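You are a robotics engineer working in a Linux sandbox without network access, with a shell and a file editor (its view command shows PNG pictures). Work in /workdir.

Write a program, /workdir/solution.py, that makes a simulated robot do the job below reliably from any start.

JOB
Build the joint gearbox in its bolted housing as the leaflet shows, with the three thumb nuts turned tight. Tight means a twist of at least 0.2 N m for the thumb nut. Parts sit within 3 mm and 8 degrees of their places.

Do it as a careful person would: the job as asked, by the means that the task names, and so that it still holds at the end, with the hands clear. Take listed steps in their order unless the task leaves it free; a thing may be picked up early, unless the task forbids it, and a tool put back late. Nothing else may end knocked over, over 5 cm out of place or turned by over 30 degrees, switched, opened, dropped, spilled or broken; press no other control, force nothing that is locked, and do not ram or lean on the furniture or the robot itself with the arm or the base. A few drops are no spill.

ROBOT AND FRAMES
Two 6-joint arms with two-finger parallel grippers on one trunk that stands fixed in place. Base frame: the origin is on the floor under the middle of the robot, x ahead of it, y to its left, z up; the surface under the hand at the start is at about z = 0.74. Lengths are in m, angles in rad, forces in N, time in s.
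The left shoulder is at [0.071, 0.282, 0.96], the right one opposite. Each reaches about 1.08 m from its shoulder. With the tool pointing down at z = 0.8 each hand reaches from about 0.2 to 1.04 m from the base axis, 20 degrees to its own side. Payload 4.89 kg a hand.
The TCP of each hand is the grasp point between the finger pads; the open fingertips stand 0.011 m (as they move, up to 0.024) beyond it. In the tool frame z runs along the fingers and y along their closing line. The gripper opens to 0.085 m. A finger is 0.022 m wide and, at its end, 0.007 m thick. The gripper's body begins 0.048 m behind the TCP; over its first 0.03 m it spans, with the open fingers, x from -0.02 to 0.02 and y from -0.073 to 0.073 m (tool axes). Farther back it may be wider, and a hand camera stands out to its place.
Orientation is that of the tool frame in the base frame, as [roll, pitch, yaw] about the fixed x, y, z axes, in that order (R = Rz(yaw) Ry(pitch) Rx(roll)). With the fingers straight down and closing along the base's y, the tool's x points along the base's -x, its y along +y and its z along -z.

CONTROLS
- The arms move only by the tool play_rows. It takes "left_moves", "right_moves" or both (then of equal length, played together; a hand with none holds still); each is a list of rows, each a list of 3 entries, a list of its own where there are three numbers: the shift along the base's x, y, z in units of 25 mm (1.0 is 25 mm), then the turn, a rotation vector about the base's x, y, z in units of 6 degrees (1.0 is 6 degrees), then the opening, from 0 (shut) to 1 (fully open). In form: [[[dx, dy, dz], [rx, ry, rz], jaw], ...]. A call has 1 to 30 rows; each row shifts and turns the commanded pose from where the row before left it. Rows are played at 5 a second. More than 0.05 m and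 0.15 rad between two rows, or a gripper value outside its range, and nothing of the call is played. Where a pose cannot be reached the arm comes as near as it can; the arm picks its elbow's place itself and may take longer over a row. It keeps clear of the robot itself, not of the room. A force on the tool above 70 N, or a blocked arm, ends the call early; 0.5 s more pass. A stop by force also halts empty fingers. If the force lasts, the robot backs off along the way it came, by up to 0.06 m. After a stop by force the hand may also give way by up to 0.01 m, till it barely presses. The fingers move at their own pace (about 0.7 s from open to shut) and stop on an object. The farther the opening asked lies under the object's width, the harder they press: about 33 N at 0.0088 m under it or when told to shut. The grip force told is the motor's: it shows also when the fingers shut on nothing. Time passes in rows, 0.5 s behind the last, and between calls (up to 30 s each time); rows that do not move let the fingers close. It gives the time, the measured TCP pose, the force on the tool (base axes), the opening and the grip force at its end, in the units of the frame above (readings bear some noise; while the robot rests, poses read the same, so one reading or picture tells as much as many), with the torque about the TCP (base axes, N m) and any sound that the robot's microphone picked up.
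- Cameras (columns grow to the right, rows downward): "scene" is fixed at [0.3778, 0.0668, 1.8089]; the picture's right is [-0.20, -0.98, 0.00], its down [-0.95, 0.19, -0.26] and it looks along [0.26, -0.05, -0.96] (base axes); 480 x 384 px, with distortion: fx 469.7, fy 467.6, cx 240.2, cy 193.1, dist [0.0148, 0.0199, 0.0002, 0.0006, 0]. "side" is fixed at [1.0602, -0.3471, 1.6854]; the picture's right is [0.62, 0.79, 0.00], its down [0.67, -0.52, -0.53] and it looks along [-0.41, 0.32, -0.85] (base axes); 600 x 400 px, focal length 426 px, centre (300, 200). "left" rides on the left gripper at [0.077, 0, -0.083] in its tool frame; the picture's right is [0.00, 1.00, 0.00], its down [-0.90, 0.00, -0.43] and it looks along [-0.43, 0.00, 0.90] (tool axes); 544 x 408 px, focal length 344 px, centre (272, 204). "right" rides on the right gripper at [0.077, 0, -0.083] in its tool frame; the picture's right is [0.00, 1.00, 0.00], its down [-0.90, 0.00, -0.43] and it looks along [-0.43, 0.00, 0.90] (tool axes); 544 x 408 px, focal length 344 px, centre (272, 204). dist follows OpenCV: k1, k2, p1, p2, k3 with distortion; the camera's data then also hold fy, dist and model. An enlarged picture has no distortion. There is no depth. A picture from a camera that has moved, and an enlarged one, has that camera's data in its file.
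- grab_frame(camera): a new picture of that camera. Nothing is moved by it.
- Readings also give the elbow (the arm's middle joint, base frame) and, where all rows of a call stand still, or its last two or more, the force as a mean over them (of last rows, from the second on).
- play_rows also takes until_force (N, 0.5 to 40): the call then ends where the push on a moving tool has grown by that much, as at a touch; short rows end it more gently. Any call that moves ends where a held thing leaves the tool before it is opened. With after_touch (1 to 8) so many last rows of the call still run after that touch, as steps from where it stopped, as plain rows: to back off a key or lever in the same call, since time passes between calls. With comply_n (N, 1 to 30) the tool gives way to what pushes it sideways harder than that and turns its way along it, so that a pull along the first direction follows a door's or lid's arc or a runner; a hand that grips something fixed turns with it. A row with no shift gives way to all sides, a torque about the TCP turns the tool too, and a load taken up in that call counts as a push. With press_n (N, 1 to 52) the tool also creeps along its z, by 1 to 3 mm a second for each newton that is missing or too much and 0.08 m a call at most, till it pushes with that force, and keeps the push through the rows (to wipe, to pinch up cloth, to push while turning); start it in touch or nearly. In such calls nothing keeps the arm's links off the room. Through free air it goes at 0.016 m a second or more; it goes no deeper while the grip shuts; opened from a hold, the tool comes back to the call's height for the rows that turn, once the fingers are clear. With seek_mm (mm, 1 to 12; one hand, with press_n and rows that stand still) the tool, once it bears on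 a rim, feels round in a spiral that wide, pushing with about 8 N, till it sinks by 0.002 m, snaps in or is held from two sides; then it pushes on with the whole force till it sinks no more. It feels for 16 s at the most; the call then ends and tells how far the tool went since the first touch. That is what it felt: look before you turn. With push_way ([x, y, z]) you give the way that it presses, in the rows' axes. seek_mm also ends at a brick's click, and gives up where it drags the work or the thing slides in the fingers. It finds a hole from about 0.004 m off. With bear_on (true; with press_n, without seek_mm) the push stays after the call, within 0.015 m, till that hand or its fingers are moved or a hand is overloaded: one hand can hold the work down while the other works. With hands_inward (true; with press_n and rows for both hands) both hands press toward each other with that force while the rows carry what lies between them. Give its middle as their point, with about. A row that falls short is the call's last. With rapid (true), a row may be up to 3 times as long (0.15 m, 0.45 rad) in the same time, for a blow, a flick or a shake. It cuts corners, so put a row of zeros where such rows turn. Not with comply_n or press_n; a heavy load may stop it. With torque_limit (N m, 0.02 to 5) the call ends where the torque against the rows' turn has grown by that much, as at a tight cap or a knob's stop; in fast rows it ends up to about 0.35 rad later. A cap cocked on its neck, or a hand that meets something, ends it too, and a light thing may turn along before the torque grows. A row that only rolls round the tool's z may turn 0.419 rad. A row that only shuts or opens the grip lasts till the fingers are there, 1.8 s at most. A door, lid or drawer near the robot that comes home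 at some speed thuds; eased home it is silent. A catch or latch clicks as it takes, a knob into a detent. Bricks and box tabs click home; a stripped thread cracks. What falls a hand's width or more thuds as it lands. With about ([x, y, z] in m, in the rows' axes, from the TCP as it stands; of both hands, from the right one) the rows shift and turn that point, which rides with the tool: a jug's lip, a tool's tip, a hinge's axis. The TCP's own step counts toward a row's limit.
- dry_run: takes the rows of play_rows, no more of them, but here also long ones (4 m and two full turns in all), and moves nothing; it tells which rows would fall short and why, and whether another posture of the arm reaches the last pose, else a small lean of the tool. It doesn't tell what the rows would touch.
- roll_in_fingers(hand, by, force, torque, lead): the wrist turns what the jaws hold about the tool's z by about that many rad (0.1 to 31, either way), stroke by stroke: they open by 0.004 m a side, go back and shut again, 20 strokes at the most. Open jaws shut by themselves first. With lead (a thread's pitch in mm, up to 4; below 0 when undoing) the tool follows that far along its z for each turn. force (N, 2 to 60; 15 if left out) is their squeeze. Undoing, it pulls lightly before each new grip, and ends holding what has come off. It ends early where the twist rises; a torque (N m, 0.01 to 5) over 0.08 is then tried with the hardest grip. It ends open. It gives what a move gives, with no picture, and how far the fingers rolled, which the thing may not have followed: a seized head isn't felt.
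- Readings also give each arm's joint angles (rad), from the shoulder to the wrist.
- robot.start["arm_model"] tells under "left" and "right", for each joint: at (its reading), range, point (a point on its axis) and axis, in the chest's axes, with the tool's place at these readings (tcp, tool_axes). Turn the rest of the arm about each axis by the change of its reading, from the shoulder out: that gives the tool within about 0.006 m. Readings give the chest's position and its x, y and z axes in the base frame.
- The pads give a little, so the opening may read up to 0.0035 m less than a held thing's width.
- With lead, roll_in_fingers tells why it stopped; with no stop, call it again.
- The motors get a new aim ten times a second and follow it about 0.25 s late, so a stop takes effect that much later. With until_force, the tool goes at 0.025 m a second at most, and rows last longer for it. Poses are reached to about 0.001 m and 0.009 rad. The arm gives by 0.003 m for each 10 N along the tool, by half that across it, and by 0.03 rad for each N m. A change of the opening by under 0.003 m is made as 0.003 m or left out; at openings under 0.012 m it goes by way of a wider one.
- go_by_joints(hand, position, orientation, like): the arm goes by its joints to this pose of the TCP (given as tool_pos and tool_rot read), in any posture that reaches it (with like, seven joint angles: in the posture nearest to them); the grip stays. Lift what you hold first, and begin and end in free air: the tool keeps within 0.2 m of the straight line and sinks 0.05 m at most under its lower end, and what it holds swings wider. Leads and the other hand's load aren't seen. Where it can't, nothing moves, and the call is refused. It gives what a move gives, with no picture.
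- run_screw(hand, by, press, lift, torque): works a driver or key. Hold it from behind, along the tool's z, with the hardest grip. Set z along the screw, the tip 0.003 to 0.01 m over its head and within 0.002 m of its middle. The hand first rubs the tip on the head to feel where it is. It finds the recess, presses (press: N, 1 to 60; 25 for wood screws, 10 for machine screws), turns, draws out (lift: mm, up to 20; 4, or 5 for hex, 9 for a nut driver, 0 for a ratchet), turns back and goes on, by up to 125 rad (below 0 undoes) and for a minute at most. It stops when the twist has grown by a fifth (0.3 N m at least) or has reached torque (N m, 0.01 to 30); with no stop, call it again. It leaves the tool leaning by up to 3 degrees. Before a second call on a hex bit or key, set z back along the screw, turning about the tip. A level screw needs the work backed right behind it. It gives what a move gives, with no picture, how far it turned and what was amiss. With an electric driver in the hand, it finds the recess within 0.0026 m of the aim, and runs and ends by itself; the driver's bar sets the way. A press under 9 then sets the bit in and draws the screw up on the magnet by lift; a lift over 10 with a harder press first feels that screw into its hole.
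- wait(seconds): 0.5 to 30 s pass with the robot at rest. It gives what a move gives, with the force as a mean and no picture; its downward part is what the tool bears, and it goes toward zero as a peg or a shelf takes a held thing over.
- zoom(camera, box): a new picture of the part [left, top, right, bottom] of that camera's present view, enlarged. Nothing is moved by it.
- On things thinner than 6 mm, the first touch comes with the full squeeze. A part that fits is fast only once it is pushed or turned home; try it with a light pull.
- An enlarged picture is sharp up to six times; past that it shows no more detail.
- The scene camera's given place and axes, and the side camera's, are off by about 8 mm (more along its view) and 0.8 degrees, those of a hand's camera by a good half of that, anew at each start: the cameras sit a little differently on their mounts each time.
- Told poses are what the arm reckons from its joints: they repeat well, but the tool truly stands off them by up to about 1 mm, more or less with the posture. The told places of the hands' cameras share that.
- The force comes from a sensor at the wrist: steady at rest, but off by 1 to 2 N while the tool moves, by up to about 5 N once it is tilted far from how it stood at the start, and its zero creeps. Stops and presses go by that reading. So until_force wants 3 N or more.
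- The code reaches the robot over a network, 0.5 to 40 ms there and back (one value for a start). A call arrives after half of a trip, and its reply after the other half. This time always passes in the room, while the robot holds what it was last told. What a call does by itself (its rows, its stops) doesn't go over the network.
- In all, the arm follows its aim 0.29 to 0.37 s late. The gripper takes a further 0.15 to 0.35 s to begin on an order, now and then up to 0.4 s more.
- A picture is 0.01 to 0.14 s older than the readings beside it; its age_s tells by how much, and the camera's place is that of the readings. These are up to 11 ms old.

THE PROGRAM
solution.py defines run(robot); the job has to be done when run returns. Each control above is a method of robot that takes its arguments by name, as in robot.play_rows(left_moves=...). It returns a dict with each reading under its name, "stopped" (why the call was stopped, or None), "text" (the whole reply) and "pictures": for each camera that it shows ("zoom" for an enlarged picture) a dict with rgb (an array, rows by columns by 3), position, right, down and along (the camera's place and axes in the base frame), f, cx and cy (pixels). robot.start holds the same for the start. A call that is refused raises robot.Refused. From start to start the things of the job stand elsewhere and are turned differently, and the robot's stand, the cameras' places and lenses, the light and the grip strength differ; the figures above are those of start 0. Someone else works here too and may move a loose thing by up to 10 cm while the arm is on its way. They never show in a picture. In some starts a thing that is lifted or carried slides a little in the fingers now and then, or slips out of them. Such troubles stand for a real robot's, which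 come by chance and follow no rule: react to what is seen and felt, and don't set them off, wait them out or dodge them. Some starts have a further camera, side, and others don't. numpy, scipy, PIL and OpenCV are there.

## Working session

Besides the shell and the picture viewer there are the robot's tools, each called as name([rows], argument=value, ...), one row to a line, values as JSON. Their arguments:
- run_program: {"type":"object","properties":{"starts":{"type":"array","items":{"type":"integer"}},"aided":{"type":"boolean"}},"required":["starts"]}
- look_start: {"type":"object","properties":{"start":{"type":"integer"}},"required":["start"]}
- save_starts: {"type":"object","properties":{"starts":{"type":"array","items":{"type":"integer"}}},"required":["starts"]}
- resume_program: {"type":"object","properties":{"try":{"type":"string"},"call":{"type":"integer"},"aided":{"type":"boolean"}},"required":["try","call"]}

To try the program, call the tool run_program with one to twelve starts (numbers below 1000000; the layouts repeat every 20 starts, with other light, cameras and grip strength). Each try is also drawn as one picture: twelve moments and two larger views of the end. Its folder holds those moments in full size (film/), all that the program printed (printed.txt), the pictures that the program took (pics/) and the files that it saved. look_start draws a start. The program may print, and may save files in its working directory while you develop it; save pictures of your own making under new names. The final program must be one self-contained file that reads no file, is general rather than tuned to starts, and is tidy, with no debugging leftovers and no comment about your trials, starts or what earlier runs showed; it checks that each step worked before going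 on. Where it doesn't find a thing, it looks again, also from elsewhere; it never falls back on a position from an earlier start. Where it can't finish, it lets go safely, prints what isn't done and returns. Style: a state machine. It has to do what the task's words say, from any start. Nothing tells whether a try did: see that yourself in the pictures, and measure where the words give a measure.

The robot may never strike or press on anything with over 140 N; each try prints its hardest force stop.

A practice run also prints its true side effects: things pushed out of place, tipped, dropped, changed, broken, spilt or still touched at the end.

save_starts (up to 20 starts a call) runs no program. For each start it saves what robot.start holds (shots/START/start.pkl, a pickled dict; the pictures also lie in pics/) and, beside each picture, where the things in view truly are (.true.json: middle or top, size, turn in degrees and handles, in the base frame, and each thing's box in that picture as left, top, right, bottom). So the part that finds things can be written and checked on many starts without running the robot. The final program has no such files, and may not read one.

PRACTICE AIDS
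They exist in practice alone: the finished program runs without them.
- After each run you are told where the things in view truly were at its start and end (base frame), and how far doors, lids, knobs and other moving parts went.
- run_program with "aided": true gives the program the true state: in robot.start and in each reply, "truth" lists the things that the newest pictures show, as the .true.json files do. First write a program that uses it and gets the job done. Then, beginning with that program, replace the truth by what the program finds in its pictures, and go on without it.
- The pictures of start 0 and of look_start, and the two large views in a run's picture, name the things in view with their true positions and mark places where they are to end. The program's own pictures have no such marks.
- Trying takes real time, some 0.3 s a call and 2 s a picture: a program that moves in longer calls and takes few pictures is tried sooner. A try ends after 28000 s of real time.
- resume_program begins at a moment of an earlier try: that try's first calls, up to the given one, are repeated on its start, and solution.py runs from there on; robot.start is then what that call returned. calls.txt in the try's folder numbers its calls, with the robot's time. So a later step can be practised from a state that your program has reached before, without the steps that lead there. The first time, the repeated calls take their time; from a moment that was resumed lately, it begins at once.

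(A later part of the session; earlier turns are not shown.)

run_program(starts=[50,51,52,53,54,55,56,57,58,59])

```text
start 50: the program ran to its end; ended at 1611 s after 696 calls; force stops 0; side effects: none; picture: runs/049_start50/film.png
truly, at the start (base frame, m): ring pin middle [0.517, 0.174, 0.76], turned -172.0 degrees; ring pin middle [0.504, -0.134, 0.76], turned 150.0 degrees; ring pin middle [0.601, -0.007, 0.76], turned 163.0 degrees; ring pin middle [0.548, 0.146, 0.76], turned -65.0 degrees; ring pin middle [0.513, 0.028, 0.76], turned 56.0 degrees; ring pin middle [0.559, 0.209, 0.76], turned -85.0 degrees; ring pin middle [0.823, 0.183, 0.76], turned 18.0 degrees; ring pin middle [0.625, 0.105, 0.76], turned 147.0 degrees; ring pin middle [0.587, 0.217, 0.76], turned -98.0 degrees; cam middle [0.758, 0.332, 0.75], turned 44.0 degrees; lobed disc middle [0.536, 0.342, 0.749], turned -99.0 degrees; output flange middle [0.607, -0.346, 0.764], turned -16.0 degrees; gearbox cover middle [0.752, -0.17, 0.749], turned 84.0 degrees; spacer middle [0.558, 0.082, 0.754], turned -59.0 degrees; spacer middle [0.522, -0.298, 0.754], turned 138.0 degrees; spacer middle [0.759, -0.321, 0.754], turned 41.0 degrees
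truly, at the end (base frame, m): ring pin middle [0.659, 0.024, 0.78], turned 178.0 degrees; ring pin middle [0.7, -0.048, 0.78], turned 160.0 degrees; ring pin middle [0.731, -0.037, 0.78], turned -177.0 degrees; ring pin middle [0.683, 0.045, 0.78], turned -26.0 degrees; ring pin middle [0.669, -0.037, 0.78], turned 56.0 degrees; ring pin middle [0.717, 0.045, 0.78], turned -95.0 degrees; ring pin middle [0.747, -0.008, 0.78], turned -12.0 degrees; ring pin middle [0.653, -0.008, 0.78], turned 127.0 degrees; ring pin middle [0.742, 0.024, 0.78], turned -108.0 degrees; cam middle [0.7, -0.003, 0.782], turned -90.0 degrees; lobed disc middle [0.701, -0.003, 0.781], turned -180.0 degrees; output flange middle [0.7, 0.0, 0.798], turned 0.0 degrees; gearbox cover middle [0.711, -0.006, 0.809], turned 151.0 degrees; spacer middle [0.7, 0.069, 0.786], turned 41.0 degrees; spacer middle [0.64, -0.035, 0.786], turned 168.0 degrees; spacer middle [0.76, -0.034, 0.786], turned 10.0 degrees
Trouble in carry: stopped in row 8 (left hand): the held thing left the tool; the commanded pose is now the measured one
Trouble in carry: stopped in row 4 (right hand): the held thing left the tool; the commanded pose is now the measured one
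Trouble in carry: stopped in row 5 (right hand): the held thing left the tool; the commanded pose is now the measured one
Trouble in carry: stopped in row 8 (right hand): the held thing left the tool; the commanded pose is now the measured one
The gearbox is built, and its thumb nuts are tight.

start 51: the program ran to its end; ended at 1184 s after 461 calls; force stops 0; side effects: none; picture: runs/049_start51/film.png
truly, at the start (base frame, m): ring pin middle [0.454, 0.339, 0.76], turned 124.0 degrees; ring pin middle [0.419, 0.282, 0.76], turned 94.0 degrees; ring pin middle [0.538, 0.107, 0.76], turned 30.0 degrees; ring pin middle [0.7, 0.231, 0.76], turned 38.0 degrees; ring pin middle [0.677, -0.021, 0.76], turned -139.0 degrees; ring pin middle [0.651, 0.191, 0.76], turned 165.0 degrees; ring pin middle [0.454, 0.285, 0.76], turned -46.0 degrees; ring pin middle [0.323, 0.223, 0.76], turned 58.0 degrees; ring pin middle [0.428, -0.061, 0.76], turned -152.0 degrees; cam middle [0.552, 0.35, 0.75], turned 156.0 degrees; lobed disc middle [0.43, 0.118, 0.749], turned 93.0 degrees; output flange middle [0.503, -0.471, 0.764], turned 33.0 degrees; gearbox cover middle [0.574, -0.17, 0.749], turned 82.0 degrees; spacer middle [0.532, -0.38, 0.754], turned -143.0 degrees; spacer middle [0.388, 0.02, 0.754], turned -129.0 degrees; spacer middle [0.452, -0.104, 0.754], turned 62.0 degrees
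truly, at the end (base frame, m): ring pin middle [0.534, 0.045, 0.78], turned 133.0 degrees; ring pin middle [0.567, 0.045, 0.78], turned 74.0 degrees; ring pin middle [0.55, -0.048, 0.78], turned 49.0 degrees; ring pin middle [0.581, -0.036, 0.78], turned 58.0 degrees; ring pin middle [0.503, -0.008, 0.78], turned 171.0 degrees; ring pin middle [0.598, -0.008, 0.78], turned 135.0 degrees; ring pin middle [0.592, 0.024, 0.78], turned -67.0 degrees; ring pin middle [0.509, 0.024, 0.78], turned 39.0 degrees; ring pin middle [0.519, -0.037, 0.78], turned -142.0 degrees; cam middle [0.55, -0.003, 0.782], turned -89.0 degrees; lobed disc middle [0.55, -0.003, 0.781], turned 45.0 degrees; output flange middle [0.55, 0.0, 0.798], turned 90.0 degrees; gearbox cover middle [0.561, -0.006, 0.809], turned 150.0 degrees; spacer middle [0.49, -0.035, 0.786], turned -103.0 degrees; spacer middle [0.55, 0.069, 0.786], turned -79.0 degrees; spacer middle [0.61, -0.034, 0.786], turned -8.0 degrees
The gearbox is built, and its thumb nuts are tight.

start 52: the program ran to its end; ended at 1174 s after 489 calls; force stops 0; side effects: none; picture: runs/049_start52/film.png
truly, at the start (base frame, m): ring pin middle [0.704, 0.16, 0.76], turned 1.0 degrees; ring pin middle [0.605, 0.233, 0.76], turned 102.0 degrees; ring pin middle [0.541, 0.102, 0.76], turned -134.0 degrees; ring pin middle [0.831, 0.134, 0.76], turned 125.0 degrees; ring pin middle [0.618, 0.3, 0.76], turned 105.0 degrees; ring pin middle [0.799, 0.145, 0.76], turned 85.0 degrees; ring pin middle [0.598, 0.121, 0.76], turned 0.0 degrees; ring pin middle [0.83, 0.244, 0.76], turned -114.0 degrees; ring pin middle [0.532, 0.231, 0.76], turned -55.0 degrees; cam middle [0.838, -0.056, 0.75], turned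 -107.0 degrees; lobed disc middle [0.535, 0.365, 0.749], turned -171.0 degrees; output flange middle [0.566, -0.006, 0.764], turned 47.0 degrees; gearbox cover middle [0.729, -0.106, 0.749], turned -9.0 degrees; spacer middle [0.662, -0.313, 0.754], turned 141.0 degrees; spacer middle [0.48, -0.141, 0.754], turned -3.0 degrees; spacer middle [0.609, -0.171, 0.754], turned -160.0 degrees
truly, at the end (base frame, m): ring pin middle [0.747, 0.042, 0.78], turned 21.0 degrees; ring pin middle [0.684, 0.095, 0.78], turned 122.0 degrees; ring pin middle [0.669, 0.014, 0.78], turned -134.0 degrees; ring pin middle [0.7, 0.002, 0.78], turned 115.0 degrees; ring pin middle [0.716, 0.095, 0.78], turned 85.0 degrees; ring pin middle [0.731, 0.013, 0.78], turned 95.0 degrees; ring pin middle [0.653, 0.042, 0.78], turned -80.0 degrees; ring pin middle [0.741, 0.074, 0.78], turned -124.0 degrees; ring pin middle [0.659, 0.074, 0.78], turned -65.0 degrees; cam middle [0.7, 0.047, 0.782], turned -91.0 degrees; lobed disc middle [0.7, 0.047, 0.781], turned 90.0 degrees; output flange middle [0.7, 0.05, 0.798], turned 45.0 degrees; gearbox cover middle [0.69, 0.044, 0.809], turned 30.0 degrees; spacer middle [0.641, 0.015, 0.786], turned 172.0 degrees; spacer middle [0.76, 0.015, 0.786], turned 6.0 degrees; spacer middle [0.701, 0.119, 0.786], turned -80.0 degrees
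The gearbox is built, and its thumb nuts are tight.

start 53: the program ran to its end; ended at 1131 s after 469 calls; force stops 0; side effects: none; picture: runs/049_start53/film.png
truly, at the start (base frame, m): ring pin middle [0.481, 0.212, 0.76], turned 29.0 degrees; ring pin middle [0.602, 0.411, 0.76], turned 100.0 degrees; ring pin middle [0.442, 0.416, 0.76], turned -28.0 degrees; ring pin middle [0.701, 0.443, 0.76], turned -68.0 degrees; ring pin middle [0.629, 0.271, 0.76], turned 156.0 degrees; ring pin middle [0.489, 0.046, 0.76], turned -25.0 degrees; ring pin middle [0.7, 0.249, 0.76], turned -57.0 degrees; ring pin middle [0.811, 0.273, 0.76], turned -28.0 degrees; ring pin middle [0.85, 0.431, 0.76], turned 159.0 degrees; cam middle [0.48, 0.152, 0.75], turned -81.0 degrees; lobed disc middle [0.593, 0.523, 0.749], turned 121.0 degrees; output flange middle [0.778, 0.173, 0.764], turned 133.0 degrees; gearbox cover middle [0.719, -0.088, 0.749], turned 70.0 degrees; spacer middle [0.616, -0.259, 0.754], turned 134.0 degrees; spacer middle [0.918, -0.155, 0.754], turned -77.0 degrees; spacer middle [0.505, -0.066, 0.754], turned -170.0 degrees
truly, at the end (base frame, m): ring pin middle [0.619, 0.113, 0.78], turned 19.0 degrees; ring pin middle [0.666, 0.195, 0.78], turned 60.0 degrees; ring pin middle [0.608, 0.174, 0.78], turned -57.0 degrees; ring pin middle [0.691, 0.174, 0.78], turned -88.0 degrees; ring pin middle [0.633, 0.195, 0.78], turned 176.0 degrees; ring pin middle [0.65, 0.102, 0.78], turned -15.0 degrees; ring pin middle [0.697, 0.142, 0.78], turned -117.0 degrees; ring pin middle [0.681, 0.113, 0.78], turned -8.0 degrees; ring pin middle [0.602, 0.142, 0.78], turned 79.0 degrees; cam middle [0.65, 0.147, 0.782], turned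 -91.0 degrees; lobed disc middle [0.65, 0.148, 0.781], turned 0.0 degrees; output flange middle [0.65, 0.15, 0.798], turned 135.0 degrees; gearbox cover middle [0.64, 0.144, 0.809], turned 30.0 degrees; spacer middle [0.709, 0.115, 0.786], turned 105.0 degrees; spacer middle [0.65, 0.218, 0.786], turned 73.0 degrees; spacer middle [0.59, 0.115, 0.786], turned -101.0 degrees
The gearbox is built, and its thumb nuts are tight.

start 54: the program ran to its end; ended at 1484 s after 563 calls; force stops 0; side effects: none; picture: runs/049_start54/film.png
truly, at the start (base frame, m): ring pin middle [0.558, 0.504, 0.76], turned 34.0 degrees; ring pin middle [0.74, 0.214, 0.76], turned -56.0 degrees; ring pin middle [0.749, 0.427, 0.76], turned 36.0 degrees; ring pin middle [0.771, 0.364, 0.76], turned -39.0 degrees; ring pin middle [0.523, 0.227, 0.76], turned 173.0 degrees; ring pin middle [0.647, -0.002, 0.76], turned 39.0 degrees; ring pin middle [0.558, 0.28, 0.76], turned 118.0 degrees; ring pin middle [0.75, 0.153, 0.76], turned 64.0 degrees; ring pin middle [0.522, 0.289, 0.76], turned -15.0 degrees; cam middle [0.507, 0.177, 0.75], turned -63.0 degrees; lobed disc middle [0.531, 0.377, 0.749], turned 50.0 degrees; output flange middle [0.501, 0.085, 0.764], turned 46.0 degrees; gearbox cover middle [0.671, -0.146, 0.748], turned 99.0 degrees; spacer middle [0.78, -0.041, 0.754], turned 92.0 degrees; spacer middle [0.563, -0.079, 0.754], turned 82.0 degrees; spacer middle [0.56, -0.203, 0.754], turned -121.0 degrees
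truly, at the end (base frame, m): ring pin middle [0.666, 0.145, 0.78], turned -16.0 degrees; ring pin middle [0.65, 0.052, 0.78], turned -77.0 degrees; ring pin middle [0.697, 0.092, 0.78], turned -14.0 degrees; ring pin middle [0.619, 0.063, 0.78], turned -69.0 degrees; ring pin middle [0.634, 0.145, 0.78], turned -157.0 degrees; ring pin middle [0.603, 0.091, 0.78], turned 39.0 degrees; ring pin middle [0.692, 0.124, 0.78], turned 110.0 degrees; ring pin middle [0.681, 0.063, 0.78], turned 123.0 degrees; ring pin middle [0.608, 0.124, 0.78], turned -34.0 degrees; cam middle [0.65, 0.097, 0.782], turned -91.0 degrees; lobed disc middle [0.651, 0.097, 0.781], turned -45.0 degrees; output flange middle [0.65, 0.1, 0.798], turned 45.0 degrees; gearbox cover middle [0.661, 0.094, 0.809], turned 150.0 degrees; spacer middle [0.65, 0.169, 0.786], turned -18.0 degrees; spacer middle [0.59, 0.066, 0.786], turned 137.0 degrees; spacer middle [0.71, 0.066, 0.786], turned -161.0 degrees
Trouble in carry: stopped in row 5 (left hand): the held thing left the tool; the commanded pose is now the measured one
Trouble in insert: stopped in row 5 (left hand): the held thing left the tool; the commanded pose is now the measured one
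Trouble in carry: stopped in row 4 (left hand): the held thing left the tool; the commanded pose is now the measured one
The gearbox is built, and its thumb nuts are tight.

start 55: the program ran to its end; ended at 1232 s after 465 calls; force stops 0; side effects: none; picture: runs/049_start55/film.png
truly, at the start (base frame, m): ring pin middle [0.519, 0.205, 0.76], turned -165.0 degrees; ring pin middle [0.513, 0.314, 0.76], turned 132.0 degrees; ring pin middle [0.767, -0.014, 0.76], turned -90.0 degrees; ring pin middle [0.439, 0.254, 0.76], turned 57.0 degrees; ring pin middle [0.485, 0.27, 0.76], turned -129.0 degrees; ring pin middle [0.556, 0.313, 0.76], turned 114.0 degrees; ring pin middle [0.592, 0.312, 0.76], turned -100.0 degrees; ring pin middle [0.515, 0.155, 0.76], turned -166.0 degrees; ring pin middle [0.773, 0.194, 0.76], turned -62.0 degrees; cam middle [0.812, 0.297, 0.75], turned -8.0 degrees; lobed disc middle [0.605, 0.502, 0.749], turned -153.0 degrees; output flange middle [0.492, -0.002, 0.764], turned -10.0 degrees; gearbox cover middle [0.642, -0.039, 0.749], turned 179.0 degrees; spacer middle [0.493, 0.091, 0.754], turned -5.0 degrees; spacer middle [0.806, 0.104, 0.754], turned 156.0 degrees; spacer middle [0.464, -0.136, 0.754], turned -128.0 degrees
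truly, at the end (base frame, m): ring pin middle [0.619, 0.113, 0.78], turned -175.0 degrees; ring pin middle [0.666, 0.195, 0.78], turned 112.0 degrees; ring pin middle [0.681, 0.113, 0.78], turned -40.0 degrees; ring pin middle [0.608, 0.174, 0.78], turned 47.0 degrees; ring pin middle [0.634, 0.195, 0.78], turned -109.0 degrees; ring pin middle [0.692, 0.174, 0.78], turned 107.0 degrees; ring pin middle [0.65, 0.102, 0.78], turned -120.0 degrees; ring pin middle [0.603, 0.141, 0.78], turned 134.0 degrees; ring pin middle [0.697, 0.142, 0.78], turned -92.0 degrees; cam middle [0.65, 0.147, 0.782], turned -89.0 degrees; lobed disc middle [0.651, 0.147, 0.781], turned 90.0 degrees; output flange middle [0.65, 0.15, 0.798], turned 0.0 degrees; gearbox cover middle [0.661, 0.145, 0.809], turned 150.0 degrees; spacer middle [0.59, 0.115, 0.786], turned 45.0 degrees; spacer middle [0.65, 0.219, 0.786], turned -104.0 degrees; spacer middle [0.71, 0.116, 0.786], turned -117.0 degrees
The gearbox is built, and its thumb nuts are tight.

start 56: the program ran to its end; ended at 1124 s after 468 calls; force stops 0; side effects: none; picture: runs/049_start56/film.png
truly, at the start (base frame, m): ring pin middle [0.49, 0.254, 0.76], turned -39.0 degrees; ring pin middle [0.682, 0.412, 0.76], turned -42.0 degrees; ring pin middle [0.425, 0.452, 0.76], turned -134.0 degrees; ring pin middle [0.47, 0.049, 0.76], turned 91.0 degrees; ring pin middle [0.6, 0.45, 0.76], turned -58.0 degrees; ring pin middle [0.673, 0.156, 0.76], turned 56.0 degrees; ring pin middle [0.551, 0.268, 0.76], turned -115.0 degrees; ring pin middle [0.549, 0.501, 0.76], turned 156.0 degrees; ring pin middle [0.669, 0.321, 0.76], turned 121.0 degrees; cam middle [0.698, 0.48, 0.75], turned 170.0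 degrees; lobed disc middle [0.369, 0.346, 0.749], turned -43.0 degrees; output flange middle [0.412, 0.201, 0.764], turned -51.0 degrees; gearbox cover middle [0.707, -0.243, 0.749], turned 22.0 degrees; spacer middle [0.474, -0.248, 0.754], turned 137.0 degrees; spacer middle [0.359, -0.184, 0.754], turned -49.0 degrees; spacer middle [0.538, 0.027, 0.754], turned -107.0 degrees
truly, at the end (base frame, m): ring pin middle [0.534, 0.195, 0.78], turned 1.0 degrees; ring pin middle [0.519, 0.113, 0.78], turned -72.0 degrees; ring pin middle [0.509, 0.174, 0.78], turned -175.0 degrees; ring pin middle [0.503, 0.142, 0.78], turned 101.0 degrees; ring pin middle [0.592, 0.174, 0.78], turned -88.0 degrees; ring pin middle [0.581, 0.113, 0.78], turned 86.0 degrees; ring pin middle [0.597, 0.141, 0.78], turned -115.0 degrees; ring pin middle [0.567, 0.195, 0.78], turned 115.0 degrees; ring pin middle [0.55, 0.102, 0.78], turned 101.0 degrees; cam middle [0.55, 0.147, 0.782], turned -89.0 degrees; lobed disc middle [0.551, 0.148, 0.781], turned -135.0 degrees; output flange middle [0.55, 0.15, 0.798], turned -45.0 degrees; gearbox cover middle [0.54, 0.144, 0.809], turned 30.0 degrees; spacer middle [0.61, 0.115, 0.786], turned 97.0 degrees; spacer middle [0.49, 0.116, 0.786], turned -39.0 degrees; spacer middle [0.55, 0.219, 0.786], turned -47.0 degrees
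The gearbox is built, and its thumb nuts are tight.

start 57: the program ran to its end; ended at 1315 s after 568 calls; force stops 0; side effects: none; picture: runs/049_start57/film.png
truly, at the start (base frame, m): ring pin middle [0.5, -0.015, 0.76], turned 128.0 degrees; ring pin middle [0.567, 0.282, 0.76], turned -161.0 degrees; ring pin middle [0.663, 0.363, 0.76], turned 111.0 degrees; ring pin middle [0.683, 0.431, 0.76], turned 131.0 degrees; ring pin middle [0.551, 0.236, 0.76], turned 59.0 degrees; ring pin middle [0.553, -0.159, 0.76], turned -159.0 degrees; ring pin middle [0.765, 0.054, 0.76], turned 29.0 degrees; ring pin middle [0.527, 0.389, 0.76], turned 174.0 degrees; ring pin middle [0.446, 0.217, 0.76], turned 134.0 degrees; cam middle [0.524, 0.195, 0.75], turned -168.0 degrees; lobed disc middle [0.507, 0.091, 0.749], turned 145.0 degrees; output flange middle [0.477, -0.209, 0.764], turned -118.0 degrees; gearbox cover middle [0.673, -0.159, 0.749], turned -100.0 degrees; spacer middle [0.585, -0.294, 0.754], turned -132.0 degrees; spacer middle [0.482, -0.077, 0.754], turned -13.0 degrees; spacer middle [0.853, -0.169, 0.754], turned 84.0 degrees
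truly, at the end (base frame, m): ring pin middle [0.65, 0.002, 0.78], turned 150.0 degrees; ring pin middle [0.633, 0.095, 0.78], turned -141.0 degrees; ring pin middle [0.619, 0.013, 0.78], turned 53.0 degrees; ring pin middle [0.697, 0.042, 0.78], turned 82.0 degrees; ring pin middle [0.692, 0.074, 0.78], turned 48.0 degrees; ring pin middle [0.681, 0.013, 0.78], turned -149.0 degrees; ring pin middle [0.603, 0.041, 0.78], turned 89.0 degrees; ring pin middle [0.667, 0.095, 0.78], turned 144.0 degrees; ring pin middle [0.609, 0.074, 0.78], turned 124.0 degrees; cam middle [0.65, 0.047, 0.782], turned -90.0 degrees; lobed disc middle [0.651, 0.047, 0.781], turned 88.0 degrees; output flange middle [0.65, 0.05, 0.798], turned -90.0 degrees; gearbox cover middle [0.651, 0.061, 0.809], turned -90.0 degrees; spacer middle [0.59, 0.015, 0.786], turned -101.0 degrees; spacer middle [0.71, 0.016, 0.786], turned -63.0 degrees; spacer middle [0.65, 0.119, 0.786], turned -171.0 degrees
Trouble in carry: stopped in row 8 (left hand): the held thing left the tool; the commanded pose is now the measured one
Trouble in release: the lobed disc does not sit in its place
Trouble in carry: stopped in row 6 (right hand): the held thing left the tool; the commanded pose is now the measured one
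The gearbox is built, and its thumb nuts are tight.

start 58: the program ran to its end; ended at 1213 s after 470 calls; force stops 0; side effects: none; picture: runs/049_start58/film.png
truly, at the start (base frame, m): ring pin middle [0.504, -0.006, 0.76], turned 78.0 degrees; ring pin middle [0.62, -0.151, 0.76], turned -168.0 degrees; ring pin middle [0.658, 0.233, 0.76], turned -132.0 degrees; ring pin middle [0.579, 0.125, 0.76], turned 96.0 degrees; ring pin middle [0.441, 0.106, 0.76], turned -10.0 degrees; ring pin middle [0.463, 0.033, 0.76], turned -132.0 degrees; ring pin middle [0.65, -0.202, 0.76], turned 8.0 degrees; ring pin middle [0.515, 0.113, 0.76], turned -62.0 degrees; ring pin middle [0.722, -0.164, 0.76], turned -116.0 degrees; cam middle [0.628, 0.059, 0.75], turned -152.0 degrees; lobed disc middle [0.531, 0.193, 0.749], turned -90.0 degrees; output flange middle [0.502, -0.353, 0.764], turned 11.0 degrees; gearbox cover middle [0.64, -0.317, 0.749], turned 174.0 degrees; spacer middle [0.499, -0.168, 0.754], turned -70.0 degrees; spacer middle [0.567, -0.16, 0.754], turned 105.0 degrees; spacer middle [0.53, -0.495, 0.754], turned -12.0 degrees
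truly, at the end (base frame, m): ring pin middle [0.603, -0.058, 0.78], turned 28.0 degrees; ring pin middle [0.697, -0.058, 0.78], turned -148.0 degrees; ring pin middle [0.691, -0.026, 0.78], turned -152.0 degrees; ring pin middle [0.633, -0.005, 0.78], turned 136.0 degrees; ring pin middle [0.609, -0.026, 0.78], turned -10.0 degrees; ring pin middle [0.619, -0.087, 0.78], turned -132.0 degrees; ring pin middle [0.65, -0.098, 0.78], turned 18.0 degrees; ring pin middle [0.667, -0.005, 0.78], turned -62.0 degrees; ring pin middle [0.681, -0.087, 0.78], turned -106.0 degrees; cam middle [0.65, -0.053, 0.782], turned -90.0 degrees; lobed disc middle [0.65, -0.053, 0.781], turned -180.0 degrees; output flange middle [0.65, -0.05, 0.798], turned 45.0 degrees; gearbox cover middle [0.661, -0.056, 0.809], turned 150.0 degrees; spacer middle [0.71, -0.085, 0.786], turned -110.0 degrees; spacer middle [0.65, 0.019, 0.786], turned 115.0 degrees; spacer middle [0.591, -0.084, 0.786], turned 38.0 degrees
The gearbox is built, and its thumb nuts are tight.

start 59: the program ran to its end; ended at 1232 s after 493 calls; force stops 0; side effects: none; picture: runs/049_start59/film.png
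truly, at the start (base frame, m): ring pin middle [0.345, 0.13, 0.76], turned 109.0 degrees; ring pin middle [0.496, 0.365, 0.76], turned -113.0 degrees; ring pin middle [0.406, 0.43, 0.76], turned -95.0 degrees; ring pin middle [0.612, 0.141, 0.76], turned 52.0 degrees; ring pin middle [0.306, 0.263, 0.76], turned 136.0 degrees; ring pin middle [0.454, -0.055, 0.76], turned 105.0 degrees; ring pin middle [0.622, 0.212, 0.76], turned -62.0 degrees; ring pin middle [0.568, 0.366, 0.76], turned 58.0 degrees; ring pin middle [0.373, 0.074, 0.76], turned 89.0 degrees; cam middle [0.387, -0.079, 0.75], turned -168.0 degrees; lobed disc middle [0.389, 0.219, 0.749], turned 92.0 degrees; output flange middle [0.348, -0.262, 0.764], turned 25.0 degrees; gearbox cover middle [0.573, -0.131, 0.749], turned -153.0 degrees; spacer middle [0.397, 0.004, 0.754], turned -48.0 degrees; spacer middle [0.462, -0.369, 0.754], turned -42.0 degrees; spacer middle [0.575, -0.363, 0.754], turned 156.0 degrees
truly, at the end (base frame, m): ring pin middle [0.469, 0.013, 0.78], turned 106.0 degrees; ring pin middle [0.542, 0.074, 0.78], turned -143.0 degrees; ring pin middle [0.516, 0.096, 0.78], turned -144.0 degrees; ring pin middle [0.5, 0.002, 0.78], turned 32.0 degrees; ring pin middle [0.458, 0.074, 0.78], turned 118.0 degrees; ring pin middle [0.531, 0.013, 0.78], turned 155.0 degrees; ring pin middle [0.547, 0.042, 0.78], turned -91.0 degrees; ring pin middle [0.484, 0.095, 0.78], turned 68.0 degrees; ring pin middle [0.453, 0.042, 0.78], turned 39.0 degrees; cam middle [0.5, 0.047, 0.782], turned -90.0 degrees; lobed disc middle [0.501, 0.047, 0.781], turned 0.0 degrees; output flange middle [0.5, 0.05, 0.798], turned 45.0 degrees; gearbox cover middle [0.5, 0.062, 0.809], turned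 -90.0 degrees; spacer middle [0.5, 0.119, 0.786], turned 16.0 degrees; spacer middle [0.44, 0.015, 0.786], turned -3.0 degrees; spacer middle [0.56, 0.015, 0.786], turned 136.0 degrees
Trouble in pick: the thumb nut is not where it was
The gearbox is built, and its thumb nuts are tight.
```

```bash
cd /workdir; cat dev/ends.py; python3 dev/ends.py runs/049_start*
```

```text
import glob,cv2,numpy as np,sys
ims=[]
for d in sys.argv[1:]:
    im=cv2.imread(sorted(glob.glob(d+'/film/*.png'))[-1]); b,g,r=im.astype(int).transpose(2,0,1)
    red=((r>1.9*g)&(r>1.7*b)&(r>80)); ys,xs=np.nonzero(red); y,x=int(np.median(ys)),int(np.mean(xs))
    c=cv2.resize(cv2.getRectSubPix(im,(120,120),(x,y)),(180,180),interpolation=cv2.INTER_CUBIC)
    cv2.putText(c,d.split('start')[1],(3,18),0,.6,(0,255,255),2)
    z=cv2.resize(cv2.imread(sorted(glob.glob(d+'/pics/*zoom*.png'))[-1]),(180,135))
    ims.append(np.vstack([c,z]))
ims+=[ims[0]*0]*(-len(ims)%5)
cv2.imwrite('/tmp/m.png',np.vstack([np.hstack(ims[i:i+5]) for i in range(0,len(ims),5)]))
```

View /tmp/m.png

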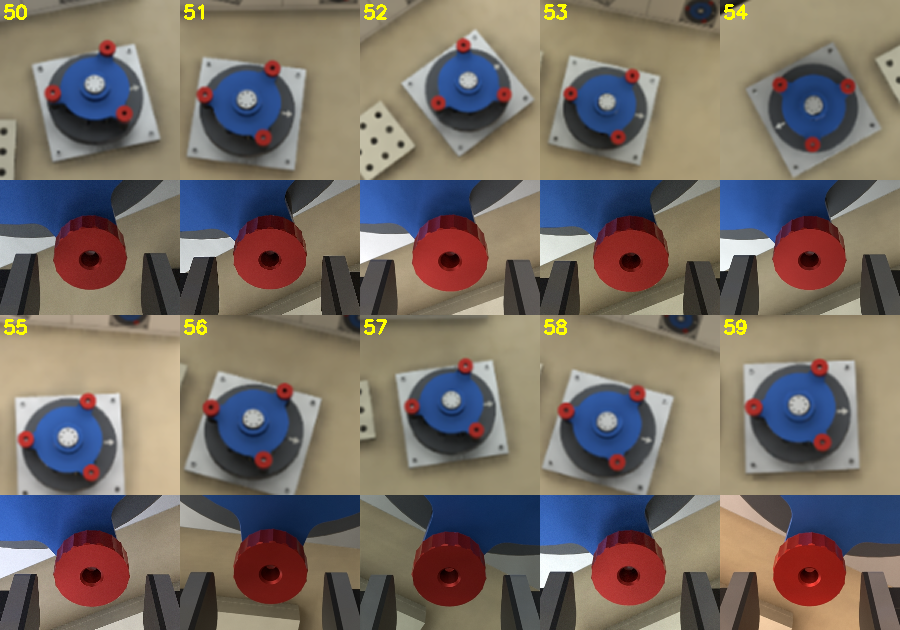

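View /workdir/runs/049_start57/film.png

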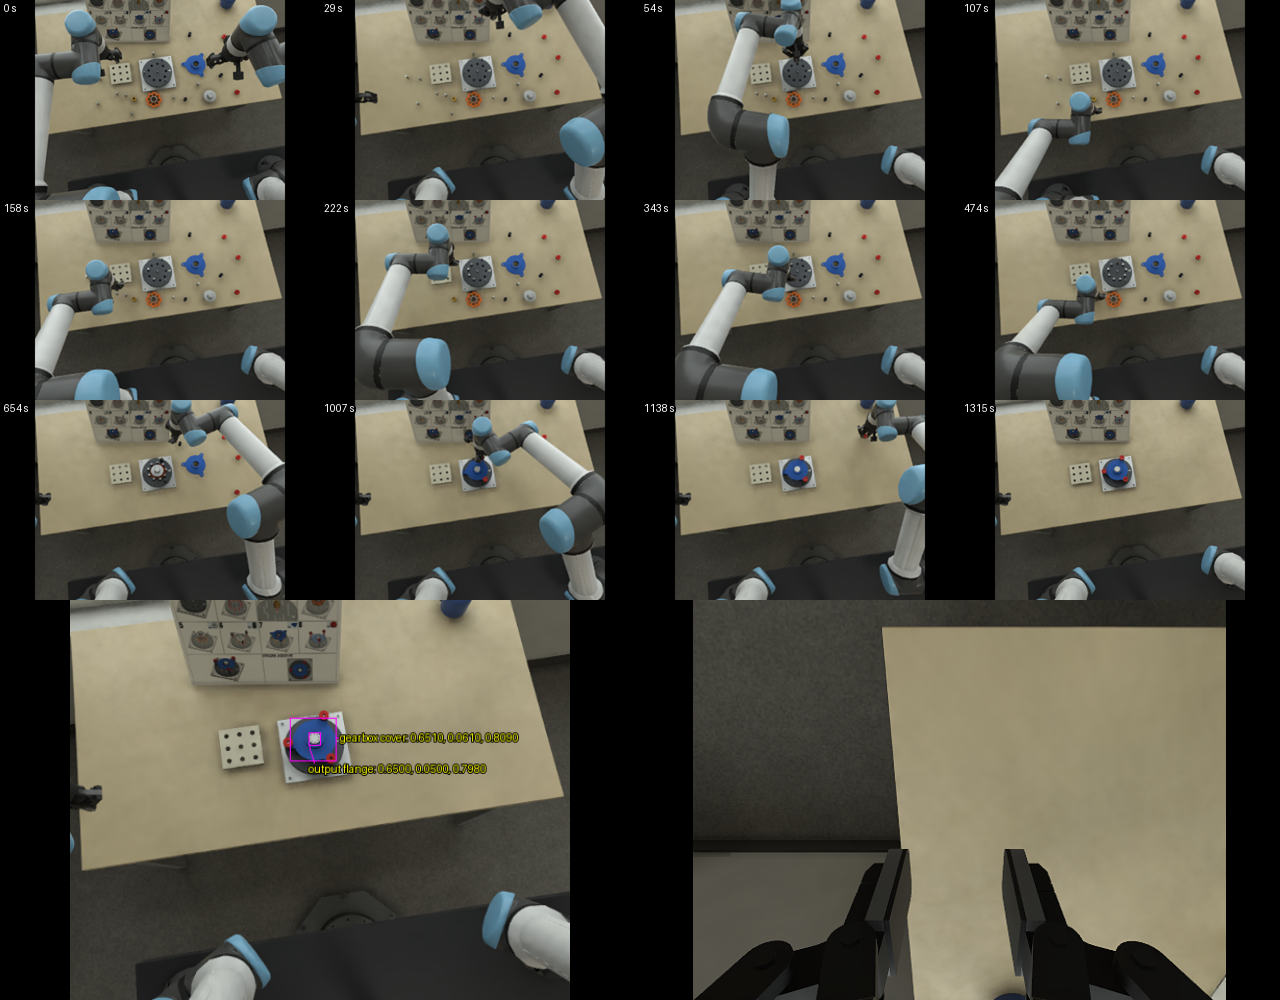

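```bash
cd /workdir; python3 - <<'EOF'
import glob,cv2,numpy as np
fs=sorted(glob.glob('runs/049_start57/pics/*.png'))
sel=[]
for f in fs:
    im=cv2.imread(f); b,g,r=im.astype(int).transpose(2,0,1)
    o=((r>150)&(g>0.3*r)&(g<0.62*r)&(b<0.35*r)).mean()
    if o>0.02 and 'zoom' in f: sel.append((f,im))
print([f.split('/')[-1] for f,_ in sel])
ims=[]
for f,im in sel[:20]:
    im=cv2.resize(im,(300,225)); cv2.putText(im,f.split('/')[-1][:4],(3,18),0,.6,(0,255,255),2); ims.append(im)
ims+=[ims[0]*0]*(-len(ims)%4)
cv2.imwrite('/tmp/m.png',np.vstack([np.hstack(ims[i:i+4]) for i in range(0,len(ims),4)]))
EOF
```

```text
['341_zoom.png', '343_zoom.png', '352_zoom.png', '358_zoom.png', '371_zoom.png', '514_zoom.png', '516_zoom.png', '524_zoom.png', '545_zoom.png', '547_zoom.png', '549_zoom.png', '557_zoom.png', '584_zoom.png', '586_zoom.png', '588_zoom.png']
```

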